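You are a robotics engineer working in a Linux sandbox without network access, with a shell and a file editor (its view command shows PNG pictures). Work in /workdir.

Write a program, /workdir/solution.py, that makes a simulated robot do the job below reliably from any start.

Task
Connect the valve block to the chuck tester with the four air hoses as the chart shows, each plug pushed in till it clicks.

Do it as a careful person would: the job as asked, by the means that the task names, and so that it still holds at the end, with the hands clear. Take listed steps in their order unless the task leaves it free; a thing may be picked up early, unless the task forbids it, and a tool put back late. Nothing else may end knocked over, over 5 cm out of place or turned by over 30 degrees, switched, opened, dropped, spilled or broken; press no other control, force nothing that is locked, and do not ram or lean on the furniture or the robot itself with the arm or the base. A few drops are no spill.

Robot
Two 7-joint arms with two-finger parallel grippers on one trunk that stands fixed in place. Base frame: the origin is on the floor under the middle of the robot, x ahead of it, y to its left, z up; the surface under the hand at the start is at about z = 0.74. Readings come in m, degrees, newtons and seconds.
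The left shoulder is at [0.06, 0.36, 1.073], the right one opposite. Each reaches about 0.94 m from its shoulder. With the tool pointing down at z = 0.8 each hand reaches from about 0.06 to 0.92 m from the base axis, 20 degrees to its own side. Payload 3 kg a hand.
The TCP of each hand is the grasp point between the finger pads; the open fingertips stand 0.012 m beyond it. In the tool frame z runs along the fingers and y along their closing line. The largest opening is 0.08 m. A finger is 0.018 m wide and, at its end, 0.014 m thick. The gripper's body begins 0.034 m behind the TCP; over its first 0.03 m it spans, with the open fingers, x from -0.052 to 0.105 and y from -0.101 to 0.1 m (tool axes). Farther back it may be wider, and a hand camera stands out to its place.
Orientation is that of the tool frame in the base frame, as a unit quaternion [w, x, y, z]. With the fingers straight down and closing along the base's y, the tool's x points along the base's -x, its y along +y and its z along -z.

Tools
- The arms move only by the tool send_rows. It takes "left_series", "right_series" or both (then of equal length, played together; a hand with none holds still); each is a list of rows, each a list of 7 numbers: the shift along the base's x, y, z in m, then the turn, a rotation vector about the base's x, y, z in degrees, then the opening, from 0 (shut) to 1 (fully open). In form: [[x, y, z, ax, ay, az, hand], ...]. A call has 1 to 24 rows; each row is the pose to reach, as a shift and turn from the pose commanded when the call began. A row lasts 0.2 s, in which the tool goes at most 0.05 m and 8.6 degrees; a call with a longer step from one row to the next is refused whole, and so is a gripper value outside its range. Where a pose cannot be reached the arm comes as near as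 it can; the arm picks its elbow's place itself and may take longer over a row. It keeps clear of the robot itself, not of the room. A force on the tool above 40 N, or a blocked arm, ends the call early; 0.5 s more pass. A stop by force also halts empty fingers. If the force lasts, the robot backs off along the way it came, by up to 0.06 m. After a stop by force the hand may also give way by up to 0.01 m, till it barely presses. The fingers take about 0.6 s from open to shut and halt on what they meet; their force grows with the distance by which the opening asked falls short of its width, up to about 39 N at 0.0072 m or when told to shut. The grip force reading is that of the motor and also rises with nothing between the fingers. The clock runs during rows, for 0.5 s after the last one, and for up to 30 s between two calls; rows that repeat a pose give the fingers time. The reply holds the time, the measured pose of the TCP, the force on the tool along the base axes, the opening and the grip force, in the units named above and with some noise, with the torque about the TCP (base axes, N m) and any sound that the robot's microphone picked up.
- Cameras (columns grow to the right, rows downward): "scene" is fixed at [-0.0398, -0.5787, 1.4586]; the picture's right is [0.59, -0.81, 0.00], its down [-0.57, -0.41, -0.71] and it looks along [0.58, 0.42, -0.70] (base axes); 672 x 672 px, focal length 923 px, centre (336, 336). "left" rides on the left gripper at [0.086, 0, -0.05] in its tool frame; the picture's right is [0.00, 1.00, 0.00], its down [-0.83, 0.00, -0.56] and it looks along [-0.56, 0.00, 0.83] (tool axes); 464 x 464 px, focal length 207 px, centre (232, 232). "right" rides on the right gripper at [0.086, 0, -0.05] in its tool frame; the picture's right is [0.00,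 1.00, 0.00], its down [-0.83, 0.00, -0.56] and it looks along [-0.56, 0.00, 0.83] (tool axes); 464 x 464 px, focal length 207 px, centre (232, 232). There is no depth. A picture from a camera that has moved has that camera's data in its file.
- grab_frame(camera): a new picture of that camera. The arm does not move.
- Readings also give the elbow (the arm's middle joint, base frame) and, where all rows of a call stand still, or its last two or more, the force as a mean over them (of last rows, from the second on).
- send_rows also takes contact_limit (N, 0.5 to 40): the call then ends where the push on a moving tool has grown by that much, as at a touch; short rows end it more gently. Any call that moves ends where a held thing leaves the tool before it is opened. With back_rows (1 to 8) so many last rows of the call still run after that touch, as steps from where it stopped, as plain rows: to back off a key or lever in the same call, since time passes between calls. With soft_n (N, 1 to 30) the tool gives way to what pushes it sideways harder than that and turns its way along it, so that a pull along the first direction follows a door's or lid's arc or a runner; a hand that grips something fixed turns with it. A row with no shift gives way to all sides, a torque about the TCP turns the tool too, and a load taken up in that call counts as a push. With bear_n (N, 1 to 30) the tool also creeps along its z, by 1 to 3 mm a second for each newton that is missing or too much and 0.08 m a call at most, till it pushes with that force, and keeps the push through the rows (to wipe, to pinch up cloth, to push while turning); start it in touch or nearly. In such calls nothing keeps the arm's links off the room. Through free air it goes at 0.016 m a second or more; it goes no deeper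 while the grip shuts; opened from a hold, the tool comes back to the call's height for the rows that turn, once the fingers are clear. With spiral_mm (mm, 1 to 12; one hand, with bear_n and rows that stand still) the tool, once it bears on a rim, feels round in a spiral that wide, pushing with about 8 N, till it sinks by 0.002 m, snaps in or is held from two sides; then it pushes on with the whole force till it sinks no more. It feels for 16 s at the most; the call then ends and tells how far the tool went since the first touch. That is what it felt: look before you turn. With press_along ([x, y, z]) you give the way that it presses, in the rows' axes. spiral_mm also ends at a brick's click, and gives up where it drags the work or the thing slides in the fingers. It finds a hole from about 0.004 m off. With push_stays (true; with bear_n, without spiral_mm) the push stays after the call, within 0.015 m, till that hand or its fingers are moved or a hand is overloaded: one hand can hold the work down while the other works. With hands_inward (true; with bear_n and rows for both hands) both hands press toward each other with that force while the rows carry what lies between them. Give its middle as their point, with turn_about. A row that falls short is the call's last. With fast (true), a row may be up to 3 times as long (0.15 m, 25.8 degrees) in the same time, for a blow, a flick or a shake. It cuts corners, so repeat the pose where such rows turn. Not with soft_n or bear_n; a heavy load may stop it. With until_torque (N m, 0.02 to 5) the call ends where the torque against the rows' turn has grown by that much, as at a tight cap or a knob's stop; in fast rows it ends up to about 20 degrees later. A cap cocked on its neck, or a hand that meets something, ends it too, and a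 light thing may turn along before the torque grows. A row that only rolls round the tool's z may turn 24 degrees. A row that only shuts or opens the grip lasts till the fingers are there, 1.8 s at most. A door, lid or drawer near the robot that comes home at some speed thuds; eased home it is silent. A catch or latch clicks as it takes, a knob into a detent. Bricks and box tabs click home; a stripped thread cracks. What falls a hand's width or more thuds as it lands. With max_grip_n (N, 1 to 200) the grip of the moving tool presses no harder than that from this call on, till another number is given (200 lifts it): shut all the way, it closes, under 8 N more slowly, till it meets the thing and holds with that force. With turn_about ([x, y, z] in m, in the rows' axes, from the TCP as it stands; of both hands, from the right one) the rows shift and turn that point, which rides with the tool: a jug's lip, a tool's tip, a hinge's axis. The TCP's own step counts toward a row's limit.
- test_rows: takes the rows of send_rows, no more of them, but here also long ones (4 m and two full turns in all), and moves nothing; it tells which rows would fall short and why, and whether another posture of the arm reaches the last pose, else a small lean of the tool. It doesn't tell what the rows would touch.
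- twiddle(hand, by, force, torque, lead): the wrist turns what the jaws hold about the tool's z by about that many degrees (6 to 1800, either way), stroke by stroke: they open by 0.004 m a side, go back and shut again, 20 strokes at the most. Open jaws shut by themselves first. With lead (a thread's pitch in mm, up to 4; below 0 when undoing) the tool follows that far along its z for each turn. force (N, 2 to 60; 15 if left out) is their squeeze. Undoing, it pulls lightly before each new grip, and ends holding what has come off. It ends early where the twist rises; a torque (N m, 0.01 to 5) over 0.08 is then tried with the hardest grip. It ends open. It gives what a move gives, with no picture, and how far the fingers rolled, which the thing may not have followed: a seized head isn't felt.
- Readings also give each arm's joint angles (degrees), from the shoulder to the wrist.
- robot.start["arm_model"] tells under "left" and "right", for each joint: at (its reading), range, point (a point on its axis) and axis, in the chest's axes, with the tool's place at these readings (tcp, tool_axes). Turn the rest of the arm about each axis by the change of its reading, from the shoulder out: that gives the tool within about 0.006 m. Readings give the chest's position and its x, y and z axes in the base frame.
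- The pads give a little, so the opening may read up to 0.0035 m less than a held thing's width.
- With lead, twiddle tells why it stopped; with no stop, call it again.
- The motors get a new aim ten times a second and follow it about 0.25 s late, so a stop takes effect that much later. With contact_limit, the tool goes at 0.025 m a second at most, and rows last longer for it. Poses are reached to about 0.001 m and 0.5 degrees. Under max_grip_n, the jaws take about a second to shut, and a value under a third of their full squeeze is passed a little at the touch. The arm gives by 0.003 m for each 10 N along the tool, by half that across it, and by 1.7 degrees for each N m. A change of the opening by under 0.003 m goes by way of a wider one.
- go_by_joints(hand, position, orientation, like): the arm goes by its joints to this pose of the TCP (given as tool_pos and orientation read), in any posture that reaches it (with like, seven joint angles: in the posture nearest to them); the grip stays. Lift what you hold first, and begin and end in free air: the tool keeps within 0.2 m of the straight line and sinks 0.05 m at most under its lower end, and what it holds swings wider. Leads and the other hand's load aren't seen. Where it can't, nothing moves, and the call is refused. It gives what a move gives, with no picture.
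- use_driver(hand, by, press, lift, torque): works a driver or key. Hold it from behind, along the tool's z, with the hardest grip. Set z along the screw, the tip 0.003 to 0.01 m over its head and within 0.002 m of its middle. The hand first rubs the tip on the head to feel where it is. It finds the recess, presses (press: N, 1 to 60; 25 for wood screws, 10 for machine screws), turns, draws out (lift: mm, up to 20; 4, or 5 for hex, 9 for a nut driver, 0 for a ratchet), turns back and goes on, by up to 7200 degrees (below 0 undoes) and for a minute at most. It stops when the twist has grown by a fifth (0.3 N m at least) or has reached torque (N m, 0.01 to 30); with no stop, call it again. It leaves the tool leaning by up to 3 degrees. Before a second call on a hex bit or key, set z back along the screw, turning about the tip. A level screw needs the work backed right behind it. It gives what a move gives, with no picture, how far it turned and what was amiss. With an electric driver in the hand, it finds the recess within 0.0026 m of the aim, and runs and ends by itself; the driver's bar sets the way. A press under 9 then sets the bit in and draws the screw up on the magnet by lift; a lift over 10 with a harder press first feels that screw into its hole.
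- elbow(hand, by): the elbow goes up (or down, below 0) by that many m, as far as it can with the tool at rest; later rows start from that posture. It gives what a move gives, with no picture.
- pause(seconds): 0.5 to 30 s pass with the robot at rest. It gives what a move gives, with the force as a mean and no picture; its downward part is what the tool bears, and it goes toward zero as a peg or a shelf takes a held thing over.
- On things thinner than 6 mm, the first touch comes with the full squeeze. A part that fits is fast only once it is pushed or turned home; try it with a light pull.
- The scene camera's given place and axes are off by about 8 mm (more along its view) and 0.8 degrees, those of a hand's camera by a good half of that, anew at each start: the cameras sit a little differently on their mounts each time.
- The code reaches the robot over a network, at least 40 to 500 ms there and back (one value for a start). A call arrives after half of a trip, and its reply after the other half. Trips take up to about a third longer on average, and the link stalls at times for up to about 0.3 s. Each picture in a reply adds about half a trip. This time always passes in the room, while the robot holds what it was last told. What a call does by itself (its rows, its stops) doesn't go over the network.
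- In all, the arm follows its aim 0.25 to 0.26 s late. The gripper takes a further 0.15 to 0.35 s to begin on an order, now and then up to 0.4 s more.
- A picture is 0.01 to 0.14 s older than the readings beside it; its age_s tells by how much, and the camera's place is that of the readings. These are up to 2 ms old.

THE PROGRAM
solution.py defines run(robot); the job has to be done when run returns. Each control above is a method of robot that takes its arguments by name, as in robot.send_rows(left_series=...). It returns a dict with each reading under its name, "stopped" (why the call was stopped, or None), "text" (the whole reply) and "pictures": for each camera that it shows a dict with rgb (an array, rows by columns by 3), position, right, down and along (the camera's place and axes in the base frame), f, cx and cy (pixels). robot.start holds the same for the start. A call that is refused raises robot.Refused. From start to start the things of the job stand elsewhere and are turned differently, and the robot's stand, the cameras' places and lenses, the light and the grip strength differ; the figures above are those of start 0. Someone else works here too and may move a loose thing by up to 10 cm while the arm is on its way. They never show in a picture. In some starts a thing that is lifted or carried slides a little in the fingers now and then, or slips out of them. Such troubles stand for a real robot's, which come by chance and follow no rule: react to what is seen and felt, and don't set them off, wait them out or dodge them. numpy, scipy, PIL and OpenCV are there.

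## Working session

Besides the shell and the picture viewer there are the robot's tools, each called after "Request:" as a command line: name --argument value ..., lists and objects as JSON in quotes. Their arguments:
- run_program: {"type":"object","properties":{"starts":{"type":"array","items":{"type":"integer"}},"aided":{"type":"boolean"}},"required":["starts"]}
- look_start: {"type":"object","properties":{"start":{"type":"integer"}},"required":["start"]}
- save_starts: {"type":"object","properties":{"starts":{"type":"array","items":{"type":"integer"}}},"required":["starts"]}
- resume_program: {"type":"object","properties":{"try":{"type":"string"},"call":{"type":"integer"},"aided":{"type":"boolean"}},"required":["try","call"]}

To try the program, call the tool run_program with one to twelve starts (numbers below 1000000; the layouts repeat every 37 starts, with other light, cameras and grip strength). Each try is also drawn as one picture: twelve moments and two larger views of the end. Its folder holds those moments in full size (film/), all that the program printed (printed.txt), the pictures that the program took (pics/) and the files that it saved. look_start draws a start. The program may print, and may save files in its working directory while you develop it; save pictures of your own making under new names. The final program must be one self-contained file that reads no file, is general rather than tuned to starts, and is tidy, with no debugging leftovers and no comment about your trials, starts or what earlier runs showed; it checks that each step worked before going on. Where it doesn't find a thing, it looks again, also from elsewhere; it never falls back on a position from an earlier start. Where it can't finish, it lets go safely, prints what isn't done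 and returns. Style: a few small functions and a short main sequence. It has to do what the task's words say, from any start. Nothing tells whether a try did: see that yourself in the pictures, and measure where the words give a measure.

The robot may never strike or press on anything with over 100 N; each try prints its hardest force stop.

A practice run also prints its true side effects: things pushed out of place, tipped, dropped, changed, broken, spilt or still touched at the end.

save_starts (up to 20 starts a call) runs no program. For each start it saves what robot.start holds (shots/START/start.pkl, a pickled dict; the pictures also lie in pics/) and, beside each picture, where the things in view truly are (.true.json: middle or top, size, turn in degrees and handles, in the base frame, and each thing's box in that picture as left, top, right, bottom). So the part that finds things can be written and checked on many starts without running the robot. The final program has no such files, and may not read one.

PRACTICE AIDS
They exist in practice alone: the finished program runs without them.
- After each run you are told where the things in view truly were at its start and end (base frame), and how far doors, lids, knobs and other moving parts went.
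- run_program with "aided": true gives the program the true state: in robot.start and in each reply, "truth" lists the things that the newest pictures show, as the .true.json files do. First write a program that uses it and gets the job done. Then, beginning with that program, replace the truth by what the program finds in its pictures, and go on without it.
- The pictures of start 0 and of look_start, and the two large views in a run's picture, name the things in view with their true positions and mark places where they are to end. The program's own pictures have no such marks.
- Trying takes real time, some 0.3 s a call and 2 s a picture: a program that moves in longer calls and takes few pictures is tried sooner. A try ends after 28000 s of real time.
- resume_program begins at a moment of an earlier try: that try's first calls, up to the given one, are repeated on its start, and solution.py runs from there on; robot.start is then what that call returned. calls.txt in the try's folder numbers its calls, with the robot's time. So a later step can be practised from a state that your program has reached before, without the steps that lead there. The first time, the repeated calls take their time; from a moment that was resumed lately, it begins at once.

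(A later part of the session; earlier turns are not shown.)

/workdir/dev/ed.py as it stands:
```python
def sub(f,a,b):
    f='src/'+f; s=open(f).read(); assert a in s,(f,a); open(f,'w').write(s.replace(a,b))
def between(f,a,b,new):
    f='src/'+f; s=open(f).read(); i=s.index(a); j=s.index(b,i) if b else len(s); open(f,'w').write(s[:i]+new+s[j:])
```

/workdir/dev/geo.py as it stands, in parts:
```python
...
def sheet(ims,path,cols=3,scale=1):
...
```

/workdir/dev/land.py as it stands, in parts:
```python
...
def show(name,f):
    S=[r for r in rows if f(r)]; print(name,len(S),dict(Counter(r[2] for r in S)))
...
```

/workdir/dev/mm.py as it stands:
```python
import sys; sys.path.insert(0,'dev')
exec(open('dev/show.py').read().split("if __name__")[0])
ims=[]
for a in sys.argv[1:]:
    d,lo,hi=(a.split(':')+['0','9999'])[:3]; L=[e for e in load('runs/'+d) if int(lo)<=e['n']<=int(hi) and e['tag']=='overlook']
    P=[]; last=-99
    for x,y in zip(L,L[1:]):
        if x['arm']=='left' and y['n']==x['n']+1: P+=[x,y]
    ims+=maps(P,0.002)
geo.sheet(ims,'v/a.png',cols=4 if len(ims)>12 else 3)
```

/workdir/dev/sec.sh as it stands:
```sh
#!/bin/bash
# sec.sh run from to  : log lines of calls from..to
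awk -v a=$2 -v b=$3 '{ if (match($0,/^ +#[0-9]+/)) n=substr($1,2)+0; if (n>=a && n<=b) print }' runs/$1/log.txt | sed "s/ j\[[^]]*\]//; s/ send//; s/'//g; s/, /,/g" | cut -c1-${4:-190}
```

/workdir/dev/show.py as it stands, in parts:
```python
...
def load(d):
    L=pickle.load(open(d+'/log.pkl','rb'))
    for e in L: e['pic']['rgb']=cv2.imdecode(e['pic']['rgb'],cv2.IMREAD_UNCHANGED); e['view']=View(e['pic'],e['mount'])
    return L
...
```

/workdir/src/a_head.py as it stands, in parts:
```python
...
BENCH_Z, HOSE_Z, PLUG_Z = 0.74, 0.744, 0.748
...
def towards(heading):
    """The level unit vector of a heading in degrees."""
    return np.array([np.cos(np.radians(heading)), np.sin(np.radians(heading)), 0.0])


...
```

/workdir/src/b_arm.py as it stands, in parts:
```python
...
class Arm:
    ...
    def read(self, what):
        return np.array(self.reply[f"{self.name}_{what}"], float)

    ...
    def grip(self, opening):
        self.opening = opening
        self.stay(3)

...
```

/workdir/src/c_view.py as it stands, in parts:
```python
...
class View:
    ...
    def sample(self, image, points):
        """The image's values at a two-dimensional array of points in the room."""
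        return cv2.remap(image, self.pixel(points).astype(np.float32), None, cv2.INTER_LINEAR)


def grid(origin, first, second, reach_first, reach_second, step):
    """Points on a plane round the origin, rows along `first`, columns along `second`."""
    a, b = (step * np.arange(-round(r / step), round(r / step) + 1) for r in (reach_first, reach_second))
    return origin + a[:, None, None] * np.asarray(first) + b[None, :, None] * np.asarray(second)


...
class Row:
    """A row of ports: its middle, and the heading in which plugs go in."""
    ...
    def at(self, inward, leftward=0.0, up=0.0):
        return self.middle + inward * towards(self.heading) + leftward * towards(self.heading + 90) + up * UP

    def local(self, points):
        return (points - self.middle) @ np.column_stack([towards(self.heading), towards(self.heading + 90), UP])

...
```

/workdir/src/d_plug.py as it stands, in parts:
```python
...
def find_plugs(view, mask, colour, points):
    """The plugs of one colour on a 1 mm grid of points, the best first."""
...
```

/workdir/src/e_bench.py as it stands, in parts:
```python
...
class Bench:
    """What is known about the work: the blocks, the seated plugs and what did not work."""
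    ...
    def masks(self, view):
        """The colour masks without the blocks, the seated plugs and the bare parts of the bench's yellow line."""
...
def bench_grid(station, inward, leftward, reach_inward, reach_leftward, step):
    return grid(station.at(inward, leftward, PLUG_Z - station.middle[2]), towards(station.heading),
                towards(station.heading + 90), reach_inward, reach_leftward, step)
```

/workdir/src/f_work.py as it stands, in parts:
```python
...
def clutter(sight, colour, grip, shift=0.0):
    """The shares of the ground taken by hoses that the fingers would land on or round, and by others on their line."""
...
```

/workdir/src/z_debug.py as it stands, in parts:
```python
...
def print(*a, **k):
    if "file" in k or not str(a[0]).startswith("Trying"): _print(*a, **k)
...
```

View /workdir/runs/032_start233/film.png

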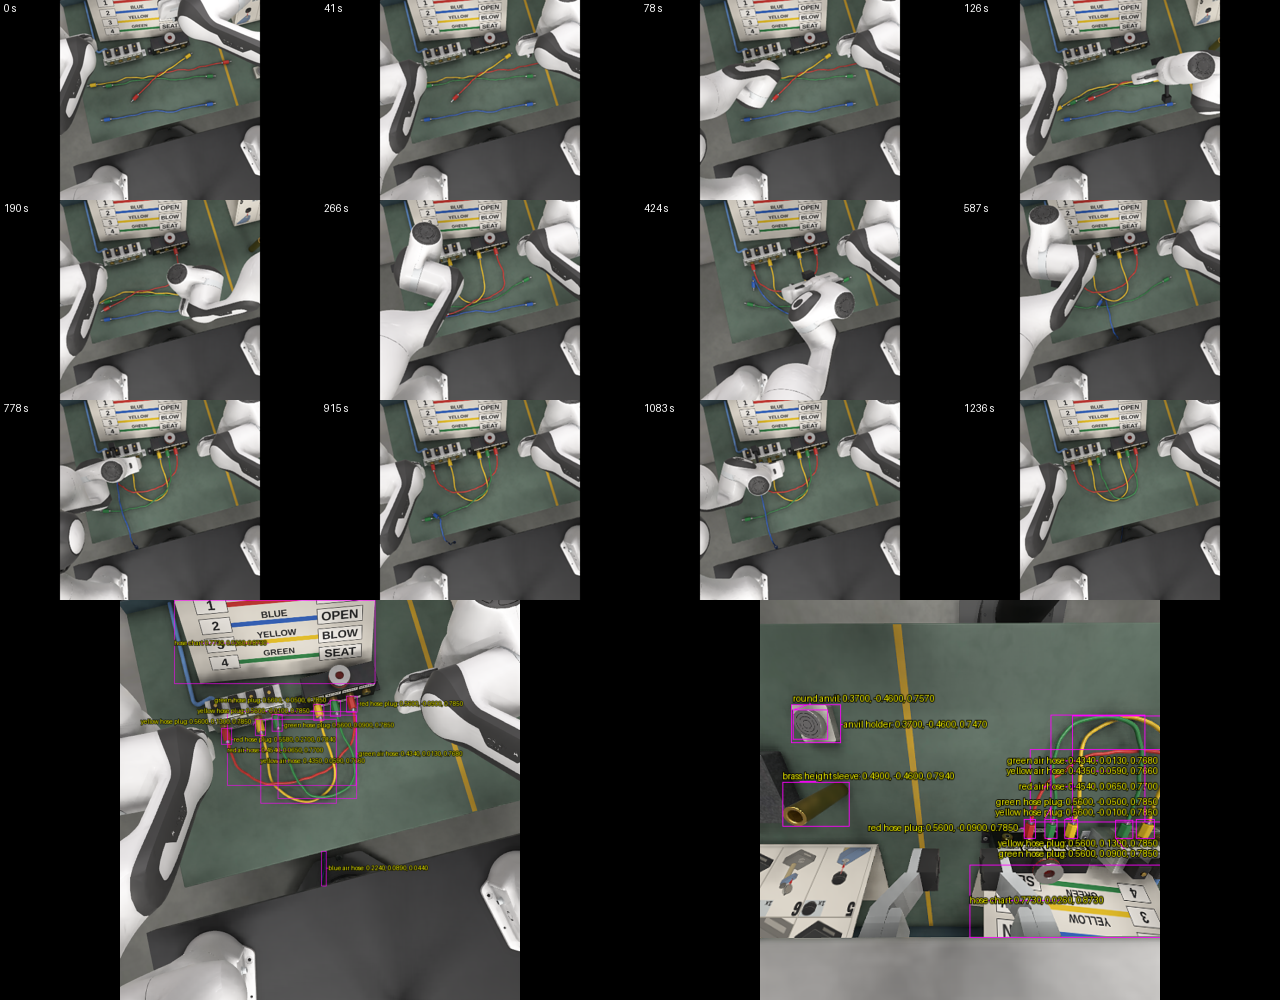

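```bash
cd /workdir && python dev/mm.py 032_start233:125:420 && dev/sec.sh 032_start233 131 220 170 | sed 's/ M\[[^]]*\]//' | grep -v effort
```

```text
   #131 t269.1 l n13 pos[439.3,300.7,1000.3] e[0.3,0.2,0.5] F[-0.5,0.1,-0.3] w0.0239   
overlook @131  
    rL[-238,174]h86s0.98 bL[-238,258]h82s0.96 bR[-288,-222]h263s0.94 gL[-174,228]h63s0.95 gR[-172,-239]h282s0.93
connect @133 left red [-237.6,174.4] h86 s0.98
pick_up @133 left red [-237.6,174.4] h86 s0.98
   #134 t276.7 l n14 pos[331.2,208.0,856.4] e[0.0,-0.7,0.2] F[-1.0,-0.2,-0.5] w0.0795   
   #135 t277.5 l n1 pos[331.2,208.1,856.5] e[0.0,-0.6,0.3] F[-0.7,-0.6,-0.4] w0.0795   
   landing 0.16 5
   #137 t280.8 l n1 pos[331.5,213.2,831.5] e[-0.1,0.1,0.3] F[-0.4,-0.1,0.3] w0.0238   
   #138 t281.8 l n2 pos[331.9,211.6,781.9] e[0.3,-1.5,-0.3] F[0.1,-0.8,0.9] w0.0238   
   #139 t282.6 l n1 pos[332.0,211.9,782.0] e[0.4,-1.2,-0.2] F[0.2,0.3,-0.1] w0.0238   
   #140 t285.0 l n9 pos[330.7,213.0,756.8] e[-0.7,-0.7,0.6] F[-0.2,-0.3,2.2] w0.024 {contact_limit: 5}  
   #141 t286.1 l n2 pos[331.5,208.8,756.7] e[0.5,0.1,0.5] F[0.3,-0.3,-0.2] w0.0241 {contact_limit: 10}  
   #142 t287.5 l n3 pos[331.5,208.8,756.8] e[0.5,0.1,0.6] F[0.3,0.7,0.0] w0.0172   
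   held [1.9,-0.0,10.1]
   #143 t288.9 l n4 pos[331.9,209.1,801.2] e[0.9,0.4,-0.0] F[0.4,0.2,-1.0] w0.0172   
carry @143 left 
   #144 t292.1 l n13 pos[459.3,212.7,799.1] e[0.2,1.9,-0.3] F[-0.1,0.5,-0.1] w0.0172   
   #145 t293.6 l n4 pos[517.6,211.4,798.4] e[-1.2,0.5,1.2] F[-3.2,0.3,2.0] w0.0171   
   #146 t294.4 l n1 pos[518.0,211.7,798.4] e[-0.8,0.8,1.2] F[-1.9,-0.1,2.4] w0.0171   
push_in @146 left 
   #147 t295.2 l n1 pos[529.0,211.0,793.9] e[-1.3,0.5,1.3] F[-3.6,0.2,2.9] w0.0171   
   #148 t300.9 l n1 pos[541.3,210.3,795.1] e[11.0,-0.2,2.5] F[-1.1,-1.0,-2.1] w0.0169 {bear_n: 22,spiral_mm: 6,press_along: [0.9999987201780617,0.00159
   #149 t310.1 l n1 pos[543.0,208.9,796.8] e[1.7,-1.4,1.7] F[-2.4,-0.2,0.2] w0.0152 {bear_n: 30,spiral_mm: 6,press_along: [0.9999987201780617,0.001599
   #150 t311.9 l n6 pos[540.6,209.5,789.1] e[-0.3,-0.1,2.7] F[-3.4,3.3,7.3] w0.0151   
   #151 t321.1 l n1 pos[545.5,211.2,793.7] e[4.6,1.6,7.3] F[0.6,-0.1,-2.2] w0.015 {bear_n: 30,spiral_mm: 6,press_along: [0.9999987201780617,0.001599888
   #152 t322.7 l n3 pos[545.5,211.2,793.7] e[0.0,0.0,0.0] F[0.0,-0.7,-0.4] w0.0241   
   #153 t326.5 l n16 pos[507.7,214.0,860.0] e[1.0,0.3,0.0] F[0.1,0.4,-0.1] w0.0241 {contact_limit: 5}  
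   #154 t331.5 l n22 pos[507.7,213.8,968.9] e[1.0,0.1,-1.1] F[0.0,0.0,-0.2] w0.0241 {contact_limit: 5}  
   #155 t335.0 l n14 pos[472.9,259.3,983.9] e[1.3,0.6,-1.5] F[0.1,0.3,-0.1] w0.0241   
   #156 t338.2 l n13 pos[438.9,301.1,998.6] e[-0.1,0.6,-1.2] F[0.1,0.5,0.5] w0.0241   
overlook @156  
    bL[-17,221]h170s0.85 bR[-281,-95]h249s0.92 gL[-174,228]h63s0.95 gR[-172,-239]h283s0.94
draw_out @158 left blue [-17.0,221.0] h170 s0.85
   #159 t346.0 l n22 pos[469.7,177.8,855.6] e[1.3,-0.9,-0.6] F[0.1,-0.6,-0.2] w0.0281   
   #160 t347.0 l n2 pos[469.7,178.6,783.4] e[1.3,-0.1,1.2] F[-1.1,0.0,-0.2] w0.0281   
   #161 t347.9 l n1 pos[469.8,178.8,783.6] e[1.4,0.1,1.4] F[0.7,0.7,0.3] w0.0281   
   #162 t350.3 l n9 pos[469.0,178.7,754.7] e[1.3,0.1,-0.7] F[-1.2,0.7,0.4] w0.0281 {contact_limit: 5}  
   #163 t351.9 l n3 pos[468.8,178.6,754.7] e[1.1,-0.0,-0.7] F[0.0,-0.6,-0.4] w0.0053   
lay_aside @163 left 
   #164 t356.4 l n24 pos[469.0,179.2,837.4] e[1.3,0.6,-36.9] F[0.5,0.2,-4.3] w0.0053 {contact_limit: 6}  stopped in row 19 (left hand): the force on the
   #165 t357.6 l n19 pos[464.5,176.3,839.9] e[65.7,44.4,-34.4] F[1.0,0.9,-3.2] w0.0053 {contact_limit: 6}  stopped in row 3 (left hand): the force on 
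   #166 t358.7 l n2 pos[462.1,174.8,788.0] e[-2.4,-1.5,1.8] F[-4.9,-1.3,1.4] w0.0054   
   #167 t359.5 l n1 pos[462.3,175.0,787.4] e[-2.2,-1.3,1.2] F[-4.1,-1.7,0.2] w0.0054   
   #168 t361.9 l n9 pos[464.2,175.2,761.0] e[-1.4,-1.8,1.5] F[-3.3,-0.6,-0.7] w0.0054 {contact_limit: 5}  
   #169 t363.8 l n3 pos[464.5,175.2,760.7] e[-1.1,-1.8,1.2] F[0.6,-0.5,0.0] w0.0243   
   #170 t368.8 l n22 pos[434.5,157.6,861.1] e[0.0,0.2,1.1] F[0.0,-0.6,0.1] w0.0243 {contact_limit: 5}  
   #171 t373.8 l n22 pos[434.1,157.4,971.3] e[-0.4,0.0,1.3] F[0.2,0.0,0.0] w0.0243 {contact_limit: 5}  
   #172 t378.8 l n22 pos[439.4,299.9,1000.4] e[0.4,-0.6,0.6] F[-0.2,-0.4,0.5] w0.0243   
overlook @172  
    bL[-28,181]h185s0.81 bR[-309,-94]h239s0.95 gL[-174,228]h63s0.95 gR[-172,-239]h282s0.93
rake @174 left blue [-27.6,180.6] h185 s0.81
   #175 t383.5 l n7 pos[514.4,230.8,869.4] e[0.7,1.3,1.3] F[0.5,0.1,0.1] w0.0799   
   #176 t384.5 l n2 pos[512.6,230.6,795.7] e[-1.1,1.1,1.6] F[-0.7,0.4,0.3] w0.0799   
   #177 t385.4 l n1 pos[512.5,229.9,794.8] e[-1.2,0.4,0.7] F[-0.9,0.2,-0.4] w0.0799   
   #178 t387.8 l n9 pos[513.0,229.3,768.4] e[-1.3,-0.0,0.7] F[-0.2,0.6,0.7] w0.0799 {contact_limit: 5}  
   #179 t392.9 l n16 pos[415.2,229.9,769.1] e[6.7,0.7,1.4] F[5.5,-2.0,0.7] w0.0799 {contact_limit: 10}  stopped in row 16 (left hand): the force on th
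   #180 t395.4 l n20 pos[418.4,220.2,802.3] e[-2.8,17.8,-57.7] F[7.1,1.3,-1.9] w0.0799 {contact_limit: 5}  stopped in row 10 (left hand): the force on t
   #181 t396.6 l n3 pos[417.8,220.1,802.5] e[-0.6,-0.1,0.2] F[8.0,1.8,-2.1] w0.0799   
   #182 t399.2 l n10 pos[423.9,175.8,793.5] e[-1.6,-0.9,0.3] F[0.2,0.8,0.6] w0.0798 {contact_limit: 5}  
   #183 t401.8 l n16 pos[405.5,165.4,825.7] e[18.2,10.0,-34.3] F[3.3,1.9,-1.1] w0.0799 {contact_limit: 5}  stopped in row 10 (left hand): the force on th
   #184 t403.1 l n3 pos[404.8,165.3,825.1] e[-0.7,-0.1,-0.6] F[2.9,1.2,-1.7] w0.0799   
   #185 t405.5 l n9 pos[412.1,122.6,815.6] e[-0.4,0.5,-0.2] F[1.3,1.3,-0.5] w0.0798 {contact_limit: 5}  
   #186 t407.4 l n11 pos[402.3,118.4,834.6] e[15.1,9.7,-25.4] F[3.2,2.4,-2.4] w0.0798 {contact_limit: 5}  stopped in row 7 (left hand): the force on the
   #187 t408.7 l n3 pos[402.1,117.3,833.8] e[-0.2,-1.1,-0.8] F[3.3,2.6,-1.1] w0.0797   
   #188 t411.3 l n10 pos[408.0,73.6,824.7] e[-0.7,-1.3,-0.4] F[1.2,0.9,-0.9] w0.0798 {contact_limit: 5}  
   #189 t413.2 l n9 pos[399.2,69.8,840.7] e[10.5,5.6,-19.3] F[3.3,3.6,-2.5] w0.0797 {contact_limit: 5}  stopped in row 6 (left hand): the force on the 
   #190 t414.4 l n3 pos[399.0,69.4,840.9] e[-0.2,-0.4,0.2] F[3.5,3.9,-1.6] w0.0795   
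   #191 t416.9 l n9 pos[405.0,23.7,831.0] e[-0.5,-2.6,-0.0] F[0.9,-0.4,-0.3] w0.08 {contact_limit: 5}  
   #192 t418.9 l n7 pos[387.7,15.8,861.1] e[-1.2,-1.7,1.1] F[0.0,-0.7,0.8] w0.08 {contact_limit: 5}  
   #193 t423.9 l n22 pos[387.8,15.9,970.4] e[-1.1,-1.6,0.4] F[-0.2,-0.6,0.7] w0.08 {contact_limit: 5}  
   #194 t426.4 l n8 pos[436.5,299.4,998.0] e[-2.5,-1.1,-1.8] F[-0.5,-0.6,0.3] w0.08   
overlook @194  
    bL[-84,191]h165s0.90 bR[-323,-115]h255s0.95 gL[-174,228]h63s0.94 gR[-172,-239]h282s0.93
draw_out @196 left blue [-84.0,191.0] h165 s0.90
   #197 t433.6 l n24 pos[454.6,196.2,855.5] e[-2.0,-2.8,-0.7] F[0.5,0.4,-0.2] w0.0278   
   #198 t434.6 l n2 pos[456.5,198.5,783.0] e[-0.1,-0.5,0.8] F[0.6,-0.9,0.6] w0.0278   
   #199 t435.5 l n1 pos[456.0,198.8,782.9] e[-0.6,-0.2,0.7] F[0.7,0.3,1.1] w0.0278   
   #200 t438.0 l n9 pos[457.3,197.4,761.3] e[0.4,-1.8,5.5] F[2.0,0.3,3.0] w0.0278 {contact_limit: 5}  stopped in row 9 (left hand): the force on the t
   #201 t439.7 l n3 pos[457.0,197.2,761.4] e[-0.3,-0.2,0.1] F[1.1,-0.1,3.2] w0.0   
!! draw_out: the fingers did not get the hose
   #202 t441.3 l n3 pos[456.3,197.9,761.0] e[-1.0,0.5,-0.3] F[2.4,1.8,2.9] w0.024   
   #203 t446.1 l n21 pos[422.5,187.6,859.9] e[-0.8,-0.2,-0.1] F[0.1,0.3,-0.2] w0.0241 {contact_limit: 5}  
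   #204 t451.1 l n22 pos[421.7,187.5,970.0] e[-1.6,-0.3,0.0] F[0.6,0.1,-0.4] w0.0241 {contact_limit: 5}  
   #205 t456.6 l n24 pos[439.1,300.6,999.1] e[0.1,0.1,-0.7] F[-0.1,-0.4,0.3] w0.0241   
overlook @205  
    bL[-83,189]h165s0.90 bR[-323,-115]h255s0.93 gL[-174,228]h63s0.94 gR[-172,-239]h282s0.93
rake @207 left blue [-83.3,189.5] h165 s0.90
   #208 t461.7 l n5 pos[513.4,191.4,870.8] e[-0.4,-0.4,0.4] F[0.1,0.5,0.2] w0.0801   
   #209 t462.8 l n2 pos[512.6,189.1,797.4] e[-1.2,-2.7,1.0] F[-0.7,-0.4,-0.1] w0.0801   
   #210 t463.6 l n1 pos[513.2,189.9,796.4] e[-0.6,-1.9,-0.0] F[0.4,-0.1,-1.2] w0.0801   
   #211 t466.0 l n9 pos[513.3,191.3,770.6] e[-0.8,-1.4,0.1] F[-0.3,-0.7,-0.4] w0.0801 {contact_limit: 5}  
   #212 t470.7 l n15 pos[416.8,192.6,770.6] e[2.0,0.0,0.1] F[5.9,1.7,0.1] w0.0797 {contact_limit: 10}  
   #213 t473.0 l n20 pos[411.3,201.3,797.6] e[20.5,-16.1,-62.4] F[5.9,0.8,-1.5] w0.08 {contact_limit: 5}  stopped in row 8 (left hand): the force on the
   #214 t474.2 l n3 pos[411.1,201.3,797.7] e[-0.2,0.0,0.1] F[5.8,-0.1,-1.4] w0.08   
   #215 t476.6 l n9 pos[406.6,156.9,809.3] e[-1.8,-0.9,0.5] F[0.2,0.1,-1.4] w0.0801 {contact_limit: 5}  
   #216 t479.4 l n11 pos[391.5,171.7,860.8] e[-2.7,0.4,0.8] F[-0.2,-0.4,-0.5] w0.0801 {contact_limit: 5}  
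   #217 t484.5 l n22 pos[391.3,170.9,970.5] e[-2.9,-0.4,0.5] F[0.2,0.7,0.3] w0.0801 {contact_limit: 5}  
   #218 t486.2 l n5 pos[437.0,299.8,1000.5] e[-2.0,-0.7,0.7] F[-1.3,-0.6,0.0] w0.0801   
   #219 t491.1 go_b l n0 pos[439.0,300.0,1000.0] e[-0.0,-0.5,0.2] F[-0.6,0.5,-0.8] w0.0801 {hand: left,position: [0.4390459514464644,0.300470528991200
   #220 t492.0 l n1 pos[438.9,300.4,1000.0] e[-0.1,-0.1,0.2] F[0.0,-0.9,0.1] w0.0801   
overlook @220  
```

View /workdir/v/a.png

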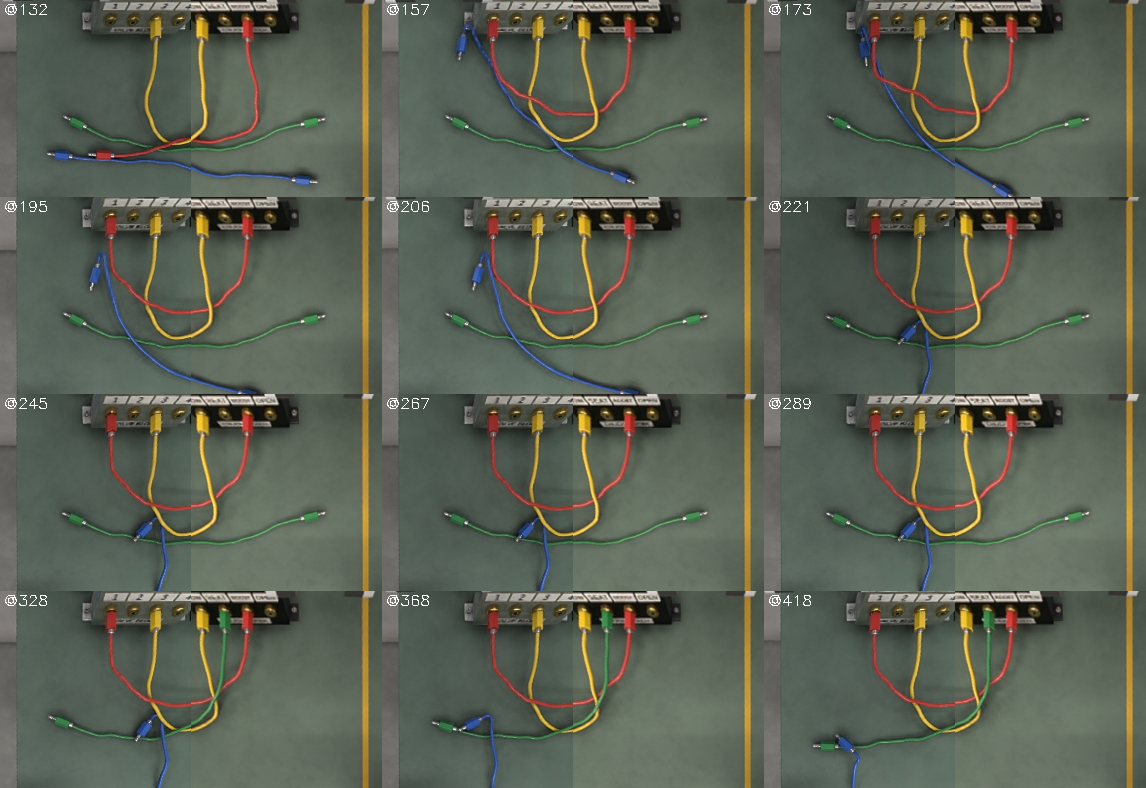

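```bash
cd /workdir && python - <<'EOF'
import glob,re,collections
for d in sorted(glob.glob('runs/02[46]_*')+glob.glob('runs/032_*')):
    L=open(d+'/log.txt').read().splitlines(); out=[]
    for i,l in enumerate(L):
        if l.startswith('   held'):
            w=lambda s: float(re.search(r' w([\d.]+)',s).group(1))*1000
            try: out.append(f"{w(L[i-1]):.1f}/{w(L[i+1]):.1f}")
            except Exception: pass
    print(d[5:], ' '.join(out))
EOF
python - <<'EOF'
import sys; sys.path.insert(0,'/workdir/dev')
import os; os.chdir('/workdir')
exec(open('dev/show.py').read().split("if __name__")[0])
L=[e for e in load('runs/032_start233') if e['tag']=='pick_up' and 130<e['n']<140]
im=L[0]['pic']['rgb'][140:340,132:332]
cv2.imwrite('v/a.png',cv2.resize(im,None,fx=4,fy=4,interpolation=cv2.INTER_CUBIC)[...,::-1])
EOF
```

```text
024_start19 17.1/17.1 17.1/17.1 17.2/17.2 17.2/17.2 17.2/17.2 17.2/17.2 17.4/17.4 15.4/15.4 17.2/17.2
024_start26 17.2/17.2 17.4/17.4 17.4/17.4 17.3/17.3 17.5/17.5 17.3/17.3 17.4/17.4 17.1/0.0 17.2/17.2
024_start37 17.3/17.0 17.3/17.3 17.1/17.1 17.3/17.3 16.9/16.9 17.0/17.0 17.1/17.1 17.1/17.1
024_start39 13.6/6.0 17.1/17.1 17.1/17.1 17.2/17.2 17.2/17.2 17.3/17.3 17.3/17.3 17.4/17.4 17.0/17.0
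024_start44 17.0/17.0 17.2/17.2 17.0/17.0 14.9/14.9 17.2/17.0 17.2/17.2 15.7/15.5 16.9/16.9
024_start47 17.3/17.3 17.1/17.1 17.6/17.6 17.5/17.5 17.4/17.4 17.4/17.4 17.6/17.6 17.3/17.3
024_start50 17.5/17.5 17.5/17.5 17.6/17.6 17.4/17.4 17.1/17.1 17.5/17.5 17.2/17.2 17.5/17.5
024_start54 17.3/17.3 17.1/17.1 17.3/17.3 17.0/17.0 17.3/17.3 17.3/17.3 17.7/17.7 17.2/17.2
024_start63 17.0/17.0 17.4/17.4 17.3/17.3 17.1/17.1 17.1/17.1 17.4/17.4 17.3/17.3 17.0/17.3
024_start69 17.1/17.1 17.2/17.2 17.3/17.3 17.0/17.0 17.4/17.4 17.4/17.4 15.5/16.0 15.8/15.8 16.9/16.9
024_start7 17.2/17.2 17.1/17.1 16.9/16.9 17.0/17.0 16.9/16.9 17.2/17.2 17.0/16.7 17.0/17.0
024_start70 17.2/17.2 15.4/15.4 16.9/0.1 17.5/17.5 17.0/17.0 16.9/16.9 17.2/17.2 17.1/17.1 17.3/17.3
026_start101 17.3/17.3 17.1/17.1 17.1/17.1 17.1/17.1 17.3/17.3 16.5/16.5 17.4/17.4 17.3/17.3
026_start104 17.2/17.2 17.1/17.1 16.8/16.8 16.9/16.9 17.1/17.1 16.9/16.9 17.1/17.1 16.7/16.7
026_start108 17.1/17.1 17.0/17.0 17.0/17.0 17.2/17.2 17.5/17.2 17.0/0.0 17.0/17.0 17.4/17.4 17.4/17.4
026_start112 17.4/17.4 17.4/17.4 17.2/17.2 17.6/17.6 17.3/17.3 17.7/17.7 17.3/17.3 17.3/17.3
026_start115 17.5/17.5 17.1/17.1 17.4/17.4 17.5/17.5 17.2/17.1 17.5/17.5 17.4/17.4 17.8/17.8
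026_start119 17.1/0.0 16.9/16.8 16.9/16.9 17.0/17.0 17.1/17.1 15.0/15.0 17.2/17.2 17.3/17.3 17.2/17.2 17.2/0.0 17.4/17.4
026_start122 17.1/17.1 17.5/17.2 17.0/17.0 17.1/17.1 17.1/17.1 17.6/17.6 19.2/19.6 15.7/15.6 17.6/17.6
026_start126 17.0/17.0 17.4/17.3 17.0/17.0 17.1/17.1 17.1/17.1 17.0/17.0 16.8/16.8 17.4/17.4
026_start129 17.1/17.1 17.0/17.0 17.1/17.1 16.9/16.9 17.2/17.2 17.1/17.1 17.1/17.1 16.8/16.8
026_start133 17.5/0.0 16.9/16.9 17.0/17.0 17.1/17.1 17.2/17.2 17.1/17.0 17.1/17.1 16.9/16.9 17.0/16.9
026_start140 16.7/16.7 17.0/17.0 17.1/17.1 17.1/17.1 17.0/17.0 17.1/17.1 17.2/17.2 17.3/17.2
026_start146 17.5/17.5 17.4/17.4 17.1/17.1 17.3/17.3 17.4/17.3 17.2/17.2 17.3/17.3 17.1/0.1 17.2/17.2
032_start200 16.8/16.8 17.2/17.2 17.4/17.4 16.9/16.9 17.4/17.4 17.1/17.1 17.1/17.1 17.1/17.1
032_start203 16.8/16.8 17.1/17.1 16.9/16.9 16.9/16.9 16.9/16.9 17.4/17.4 16.9/16.9 17.3/17.3 17.0/17.0
032_start206 17.4/17.4 16.4/16.4 17.0/17.0 17.1/17.1 17.2/17.2 16.9/16.9 15.5/15.5 16.2/16.2 17.4/17.4
032_start209 17.2/17.2 17.1/17.1 15.3/15.3 17.3/17.3 17.1/17.1 17.3/17.3 17.3/17.3 16.8/0.0 16.7/16.7
032_start212 17.1/17.1 17.2/17.2 17.2/17.2 15.4/15.4 17.1/17.1 17.0/17.0 17.2/17.2 16.8/16.8
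032_start215 16.9/16.9 17.1/17.1 17.0/17.2 17.2/17.2 17.0/17.0 17.2/16.9 16.9/16.9 16.8/16.8
032_start218 17.1/17.1 16.9/16.9 17.2/17.2 17.1/17.1 15.8/15.4 16.9/16.9 17.2/17.2 16.9/16.9
032_start221 16.9/16.9 17.1/17.1 17.2/17.2 17.0/17.0 17.4/17.4 17.6/17.6 17.1/17.1 17.2/17.2
032_start224 17.3/17.3 17.1/0.0 17.2/17.2 17.3/17.3 17.4/17.0 17.0/17.0 17.4/17.4 17.1/17.1 15.3/15.3
032_start227 17.3/17.3 17.1/17.1 17.9/18.2 17.3/17.3 17.2/17.2 17.1/17.1 17.2/17.2 16.3/16.3 17.0/17.0
032_start230 17.4/17.4 17.2/17.2 17.1/17.1 17.2/17.2 17.5/17.5 17.3/17.3 16.7/16.7 17.4/17.4
032_start233 16.7/16.7 17.1/17.1 17.2/17.2 17.2/17.2 17.2/17.2 14.7/14.7 16.8/16.8 17.2/17.1 17.2/17.2 17.0/17.0
```

View /workdir/v/a.png

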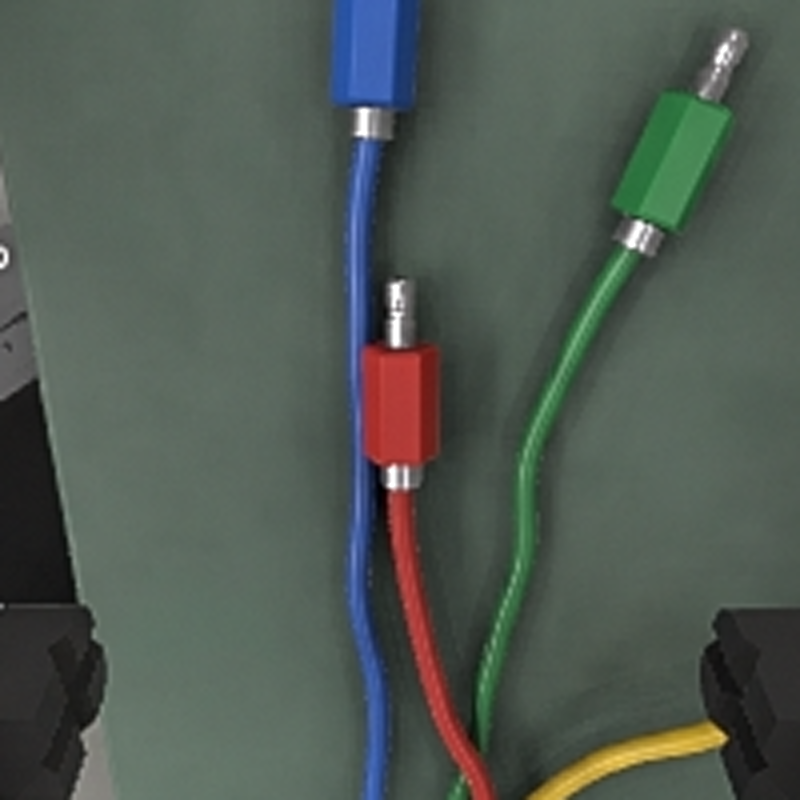

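```bash
cd /workdir && cat dev/land.py; sed -n 1,60p dev/show.py
```

```text
import sys,re,glob,numpy as np
rows=[]
for d in sorted(sum((glob.glob(a) for a in sys.argv[1:]),[])):
    T=open(d+'/log.txt').read()
    for part in re.split(r'\n(?=connect @)',T)[1:]:
        part=part.split('\noverlook')[0]
        m=re.search(r'landing (\S+) (\S+)',part)
        if not m: continue
        f=re.search(r'!! \w+: (.*)',part)
        why='ok' if not f else {'the fingers did not get the plug':'miss','the plug slipped out of the fingers':'slip','the plug did not click in':'noclick','the fingers have only the top of the plug':'top'}.get(f.group(1),'reach')
        rows.append((float(m.group(1)),int(m.group(2)),why,d[5:],part.split()[1]))
from collections import Counter
def show(name,f):
    S=[r for r in rows if f(r)]; print(name,len(S),dict(Counter(r[2] for r in S)))
show('0 cost<0.05',lambda r:r[1]==0 and r[0]<0.05); show('0 cost>=0.05',lambda r:r[1]==0 and r[0]>=0.05)
for a,b in ((5,15),(20,35),(40,60),(-15,-5),(-35,-20),(-60,-40)): show(f'{a}..{b}',lambda r:a<=r[1]<=b)
print([(r[0],r[1],r[2]) for r in sorted(rows) if r[0]>0.25])
print([(r[3],r[4],r[0],r[1],r[2]) for r in rows if r[2]!='ok' and r[1]])
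import sys,pickle; sys.path.insert(0,'dev'); sys.path.insert(0,'.')
import geo,os,numpy as np,cv2
src=''.join(open(f).read() for f in sorted(__import__('glob').glob('src/[a-g]_*.py')))
exec(src)
def load(d):
    L=pickle.load(open(d+'/log.pkl','rb'))
    for e in L: e['pic']['rgb']=cv2.imdecode(e['pic']['rgb'],cv2.IMREAD_UNCHANGED); e['view']=View(e['pic'],e['mount'])
    return L
def maps(L,step=0.0015):
    O=[e for e in L if e['tag']=='overlook']; ims=[]
    for a,b in zip(O[::2],O[1::2]):
        st=Row(*a['info']['station'])
        im=np.hstack([e['view'].sample(e['view'].rgb,grid(st.at(-0.125,0.19*SIDE[e['arm']],-0.037),[-1,0,0],[0,-1,0],0.195,0.19,step)) for e in (a,b)])
        cv2.putText(im,f"@{a['n']}",(3,14),0,.5,(255,255,255)); ims.append(im)
    return ims
if __name__=='__main__':
    L=load(sys.argv[1]); what=sys.argv[2]
    lo,hi=(int(x) for x in sys.argv[3:5]) if len(sys.argv)>3 else (0,1e9)
    L=[e for e in L if lo<=e['n']<=hi]
    if what=='maps': geo.sheet(maps(L,0.0017),'v/a.png',cols=4)
    else:
        ims=[]
        for e in L:
            if e['tag'] in what.split(','):
                im=e['pic']['rgb'][120:400,92:372].copy(); cv2.putText(im,f"{e['tag']}@{e['n']}",(3,14),0,.5,(255,255,255)); ims.append(im)
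        geo.sheet(ims,'v/a.png',cols=6)
```

```bash
cd /workdir && cat > dev/side.py <<'EOF'
import sys,glob,re; sys.path.insert(0,'dev')
exec(open('dev/show.py').read().split("if __name__")[0])
rows=[]; ims=[]
for d in sorted(sum((glob.glob(a) for a in sys.argv[1:]),[])):
    T=open(d+'/log.txt').read()
    for e in load(d):
        if e['tag']!='pick_up': continue
        b=Bench(); b.station=Row(*e['info']['station']); b.blocks={n:Row(*v) for n,v in e['info']['blocks'].items()}; b.seated=set(e['info']['seated'])
        ms=[m for m in re.finditer(r'pick_up @(\d+) (\w+) (\w+) \[(\S+), (\S+)\]',T) if int(m.group(1))<=e['n']]; m=ms[-1]
        c=m.group(3); at=b.station.at(float(m.group(4))/1000,float(m.group(5))/1000,PLUG_Z-b.station.middle[2])
        view=e['view']; masks=b.masks(view)
        P=[p for p in find_plugs(view,masks[c],c,bench_grid(b.station,*b.station.local(at)[:2],0.06,0.06,0.001)) if np.linalg.norm(p.middle-at)<0.04]
        if not P: continue
        p=P[0]
        pts=grid(p.at(-0.003,0,HOSE_Z-PLUG_Z+0.002),towards(p.heading),towards(p.heading+90),0.012,0.02,0.001)
        oth=sum(view.sample(v,pts) for k,v in masks.items() if k!=c)
        prof=oth.mean(axis=0); al=max(oth[:,20+7:20+13].max(axis=1).mean(),oth[:,20-12:20-6].max(axis=1).mean())
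        part=T[m.start():].split('\noverlook')[0]; land=re.search(r'landing (\S+) (\S+)',part); f=re.search(r'!! \w+: (.*)',part)
        if al>0.2:
            print(d[5:],e['n'],c,f"al{al:.2f}",land and land.groups(),f and f.group(1),''.join(str(min(int(x*10),9)) for x in prof), len(re.findall('bear_n',part)))
            im=view.sample(view.rgb,grid(p.middle,-towards(p.heading),-towards(p.heading+90),0.08,0.05,0.0006)); cv2.putText(im,f"{d[14:]}@{e['n']} {al:.2f}",(3,14),0,.45,(255,255,255)); ims.append(im)
        rows.append(al)
print(len(rows),np.histogram(rows,[0,.1,.2,.4,.6,.8,2])[0])
geo.sheet(ims,'v/a.png',cols=8)
EOF
python dev/side.py 'runs/024_*' 'runs/026_*' 'runs/032_*'
```

```text
024_start19 96 red al0.41 ('0.15', '60') None 57777764443000000000000000000000000000000 1
024_start26 134 red al0.30 ('0.08', '40') None 00000000000000000000000000000000268888888 1
024_start26 155 red al0.98 ('0.39', '60') the fingers did not get the plug 55555568986300000000000000000000000000000 0
024_start26 170 red al0.27 ('0.06', '30') None 55555543221000000000000000000000000000000 1
024_start44 118 red al0.68 ('0.12', '60') the fingers did not get the plug 00000000000000000000000000000135666665543 0
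024_start44 133 green al1.00 ('0.58', '5') None 00000000000000000000000000000159963100000 1
024_start69 80 red al0.82 ('0.1', '40') None 88899988851000000000000000000000000000000 1
026_start112 109 red al0.82 ('0.45', '5') None 00279999862000000000000000000000000000000 1
026_start119 69 yellow al0.50 ('0.23', '40') the fingers did not get the plug 55555555520000000000000000000000000000000 0
026_start122 206 yellow al0.90 ('0.25', '-55') the plug slipped out of the fingers 00000000000000000000000000000048898510000 0
026_start122 236 yellow al0.89 ('0.33', '0') None 00000000000000000000000000000016899730000 1
026_start140 69 yellow al0.79 ('0.12', '0') None 00000002730000000000000000000000000000000 1
032_start209 136 yellow al0.96 ('0.14', '40') None 99999999962000000000000000000000000000000 1
032_start224 73 yellow al0.44 ('0.1', '25') None 00000000000000000000000000000144444443333 1
032_start227 126 red al0.74 ('0.2', '50') the plug did not click in 00000000000000000000000000000146777765555 2
032_start230 138 red al0.31 ('0.17', '45') None 00000000000000000000000000000021059999999 1
032_start233 136 red al0.92 ('0.16', '5') None 00000000000000000000000000000017930000000 3
032_start233 472 blue al0.26 ('0.02', '0') the plug did not click in 00000001100000000000000000000002211000000 4
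032_start233 523 blue al0.22 ('0.03', '5') the plug did not click in 11122222200000000000000000000000000000000 3
317 [292   6   5   3   3   8]
```

View /workdir/v/a.png

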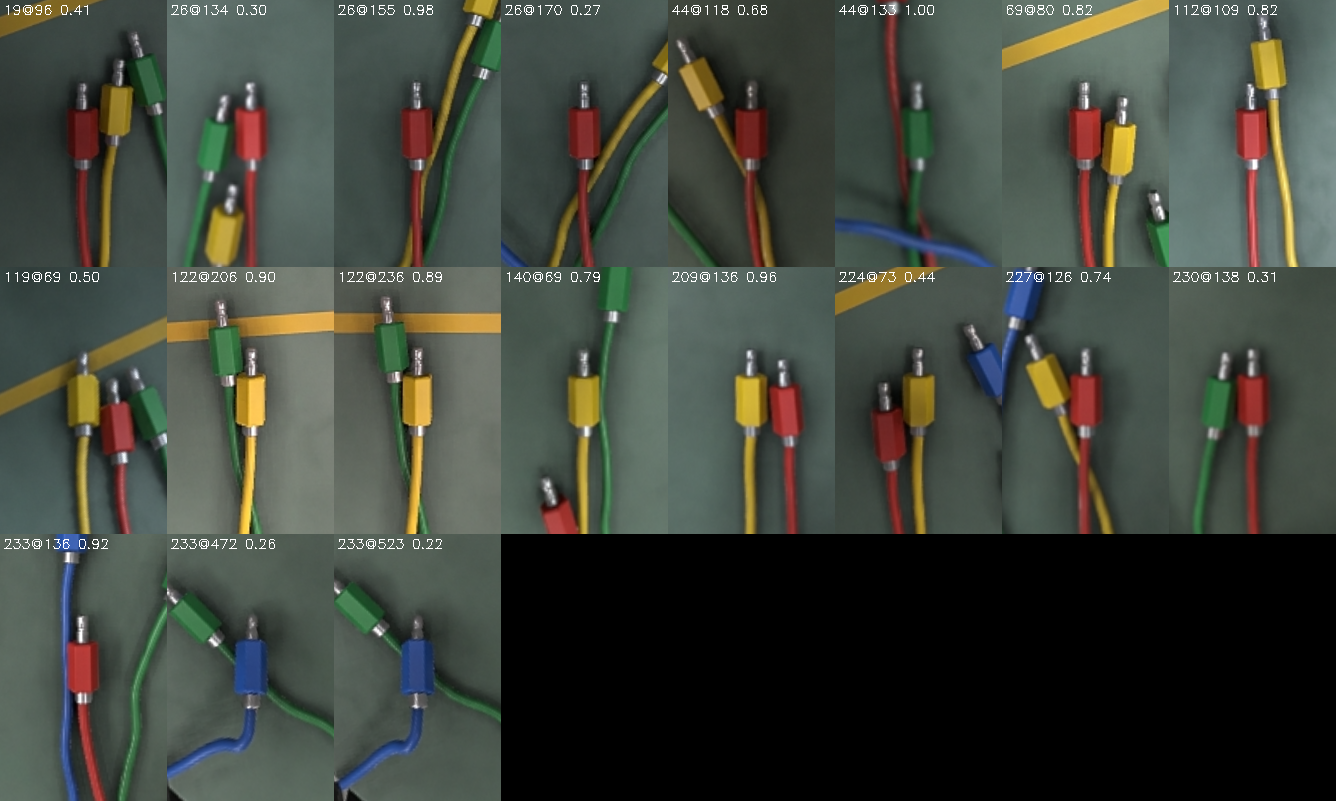

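```bash
cd /workdir && cat dev/nxt.py; cp -r src src_bak_032; cat > dev/cmp.py <<'EOF'
"""compare next_step of two source dirs on all recorded overlooks, and landings on close looks"""
import sys,glob,re,pickle,cv2,numpy as np
from multiprocessing import Pool
def mod(d):
    g={'__name__':'__main__'}; exec(''.join(open(f).read() for f in sorted(glob.glob(d+'/[a-g]_*.py'))),g); return g
A,B=mod(sys.argv[1]),mod('src')
def bench(g,e):
    b=g['Bench'](); b.station=g['Row'](*e['info']['station']); b.blocks={n:g['Row'](*v) for n,v in e['info']['blocks'].items()}; b.seated=set(e['info']['seated']); return b
def one(d):
    L=pickle.load(open(d+'/log.pkl','rb')); T=open(d+'/log.txt').read(); out=[]
    for e in L: e['pic']['rgb']=cv2.imdecode(e['pic']['rgb'],cv2.IMREAD_UNCHANGED)
    for i,e in enumerate(L):
        if e['tag']=='overlook' and e['arm']=='left' and i+2<len(L) and L[i+2]['tag']=='pick_up' and L[i-1]['tag']!='overlook':
            r=[]
            for g in (A,B):
                b=bench(g,L[i+2]); views={x['arm']:g['View'](x['pic'],x['mount']) for x in L[i:i+2]}
                plugs,b.sights=g['loose_plugs'](b,views)
                for end in plugs: b.tried[end]=[g['rake']]*3
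                s,end=g['next_step'](b,plugs); r.append(f"{s.__name__[:4]} {end[0][0]}{end[1][0].upper()}")
            if r[0]!=r[1]: out.append(f"{d[5:]}@{e['n']-1} order {r}")
        if e['tag']=='pick_up':
            m=[m for m in re.finditer(r'pick_up @(\d+) (\w+) (\w+) \[(\S+), (\S+)\]',T) if int(m.group(1))<=e['n']][-1]; c=m.group(3); r=[]
            for g in (A,B):
                b=bench(g,e); at=b.station.at(float(m.group(4))/1000,float(m.group(5))/1000,0.748-b.station.middle[2]); view=g['View'](e['pic'],e['mount']); masks=b.masks(view)
                pts=g['bench_grid'](b.station,*b.station.local(at)[:2],0.1,0.1,0.001)
                near=[o for k in g['CHART'] for o in g['find_plugs'](view,masks[k],k,pts)]
                p=next((o for o in near if o.colour==c and np.linalg.norm(o.middle-at)<0.04),None); gr=p and g['plan_grip'](b,e['arm'],p)
                if not gr: r.append((9,0)); continue
                cost,sh=g['plan_landing'](b,g['with_tips'](view,masks,near),p,gr)[:2]; r.append((round(float(cost),2),round(1000*sh@g['towards'](p.heading))))
            f=re.search(r'!! \w+: (.*)',T[m.start():].split('\noverlook')[0])
            if abs(r[0][0]-r[1][0])>0.1 or abs(r[0][1]-r[1][1])>5: out.append(f"{d[5:]}@{e['n']} {c} landing {r} {f.group(1) if f else ''}")
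    return out
if __name__=='__main__':
    cv2.setNumThreads(1)
    with Pool(6) as P:
        for o in P.imap(one,sorted(sum((glob.glob(a) for a in sys.argv[2:]),[]))):
            for l in o: print(l)
EOF
python - <<'EOF'
exec(open('dev/ed.py').read())
between('f_work.py','def clutter(','def plan_landing','''def clutter(sight, colour, grip, shift=0.0):
    """How much hose the fingers would land on or close round, and how much of other hoses lies on their line."""
    view, masks = sight
    ground, gap = Row(np.r_[(grip.place + shift)[:2], PLUG_Z], grip.angles[0]), grip.opening / 2
    points = grid(ground.at(0.003), towards(ground.heading), towards(ground.heading + 90), 0.012, gap + 0.0145, 0.001)
    aside = ground.local(points[0])[:, 1]
    hoses = {name: view.sample(mask, points) for name, mask in masks.items()}
    every = sum(hoses.values())
    others = every - hoses[colour]
    under = max(every[:, side * aside > gap].mean() for side in (1, -1))
    between = 0.4 * others[:, abs(aside) < gap + 0.0005].max(axis=1).mean()
    return max(under, between), others[:, abs(aside) < 0.007].mean()


''')
EOF
nproc; time OMP_NUM_THREADS=1 OPENBLAS_NUM_THREADS=1 python dev/cmp.py src_bak_032 'runs/024_*' 'runs/026_*' 'runs/032_*'
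```

```text
import sys; sys.path.insert(0,'dev')
exec(open('dev/show.py').read().split("if __name__")[0])
class A:
    def __init__(s,v): s.v=v
    def look(s): return s.v
def park(*a): pass
ims=[]
for arg in sys.argv[1:]:
    d,n=arg.split('@'); L=[e for e in load('runs/'+d) if e['tag']=='overlook' and e['n']>=int(n)][:2]
    a=L[0]; B=Bench(); B.station=Row(*a['info']['station']); B.blocks={k:Row(*v) for k,v in a['info']['blocks'].items()}
    B.clicked={(c,s):True for c in CHART for s in SIDE}
    plugs=overlook({e['arm']:A(e['view']) for e in L},B)
    im=np.ascontiguousarray(maps(L,0.0015)[0]); px=lambda p:(int((0.38-B.station.local(p)[1])/0.0015),int((0.07-B.station.local(p)[0])/0.0015))
    txt=[]
    for end,p in plugs.items():
        st=needed_step(B,end,p); txt.append(f"{end[0][0]}{end[1][0]}:{st.__name__}:{p.score:.2f}"); cv2.circle(im,px(p.middle),9,(255,255,255),1)
        try:
            g=plan_stretch(B,end[1],p); cv2.arrowedLine(im,px(g.place),px(g.place+0.03*towards(g.angles[0])),(255,0,255),2,tipLength=.4)
        except Trouble: txt[-1]+='(none)'
    s,e=next_step(B,plugs) if plugs else (None,None); print(arg,' '.join(txt),'->',s and s.__name__,e); ims.append(im)
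geo.sheet(ims,'v/a.png',cols=3)
2
Still running in the background as job /tmp/bash_jobs.1000/4547c2a20cc0 (pid 8635).
```

```bash
tail -n +21 /tmp/bash_jobs.1000/4547c2a20cc0/stdout; cat /tmp/bash_jobs.1000/4547c2a20cc0/stderr
```

```text
geo.sheet(ims,'v/a.png',cols=3)
2
024_start44@133 green landing [(0.71, 5), (1.68, 0)] 
026_start112@109 red landing [(0.8, 10), (1.17, 0)] 
026_start122@201 order ['conn yR', 'conn gR']
026_start122@206 yellow landing [(0.6, 0), (1.07, -50)] the plug slipped out of the fingers
026_start122@231 order ['conn yR', 'conn gR']
026_start122@236 yellow landing [(0.48, 0), (1.29, -45)] 
026_start140@69 yellow landing [(0.1, 0), (1.02, 0)] 
032_start206@234 green landing [(0.81, 0), (1.34, -45)] the hose is caught
032_start206@255 green landing [(0.94, -25), (1.08, -20)] the fingers did not get the plug
032_start233@131 order ['conn rL', 'conn gL']
032_start233@136 red landing [(0.15, 5), (1.36, 0)] 
032_start233@472 blue landing [(0.02, 0), (0.16, 0)] the plug did not click in
032_start233@523 blue landing [(0.03, 5), (0.15, 5)] the plug did not click in

real	11m7.093s
user	21m12.623s
sys	0m25.548s
```

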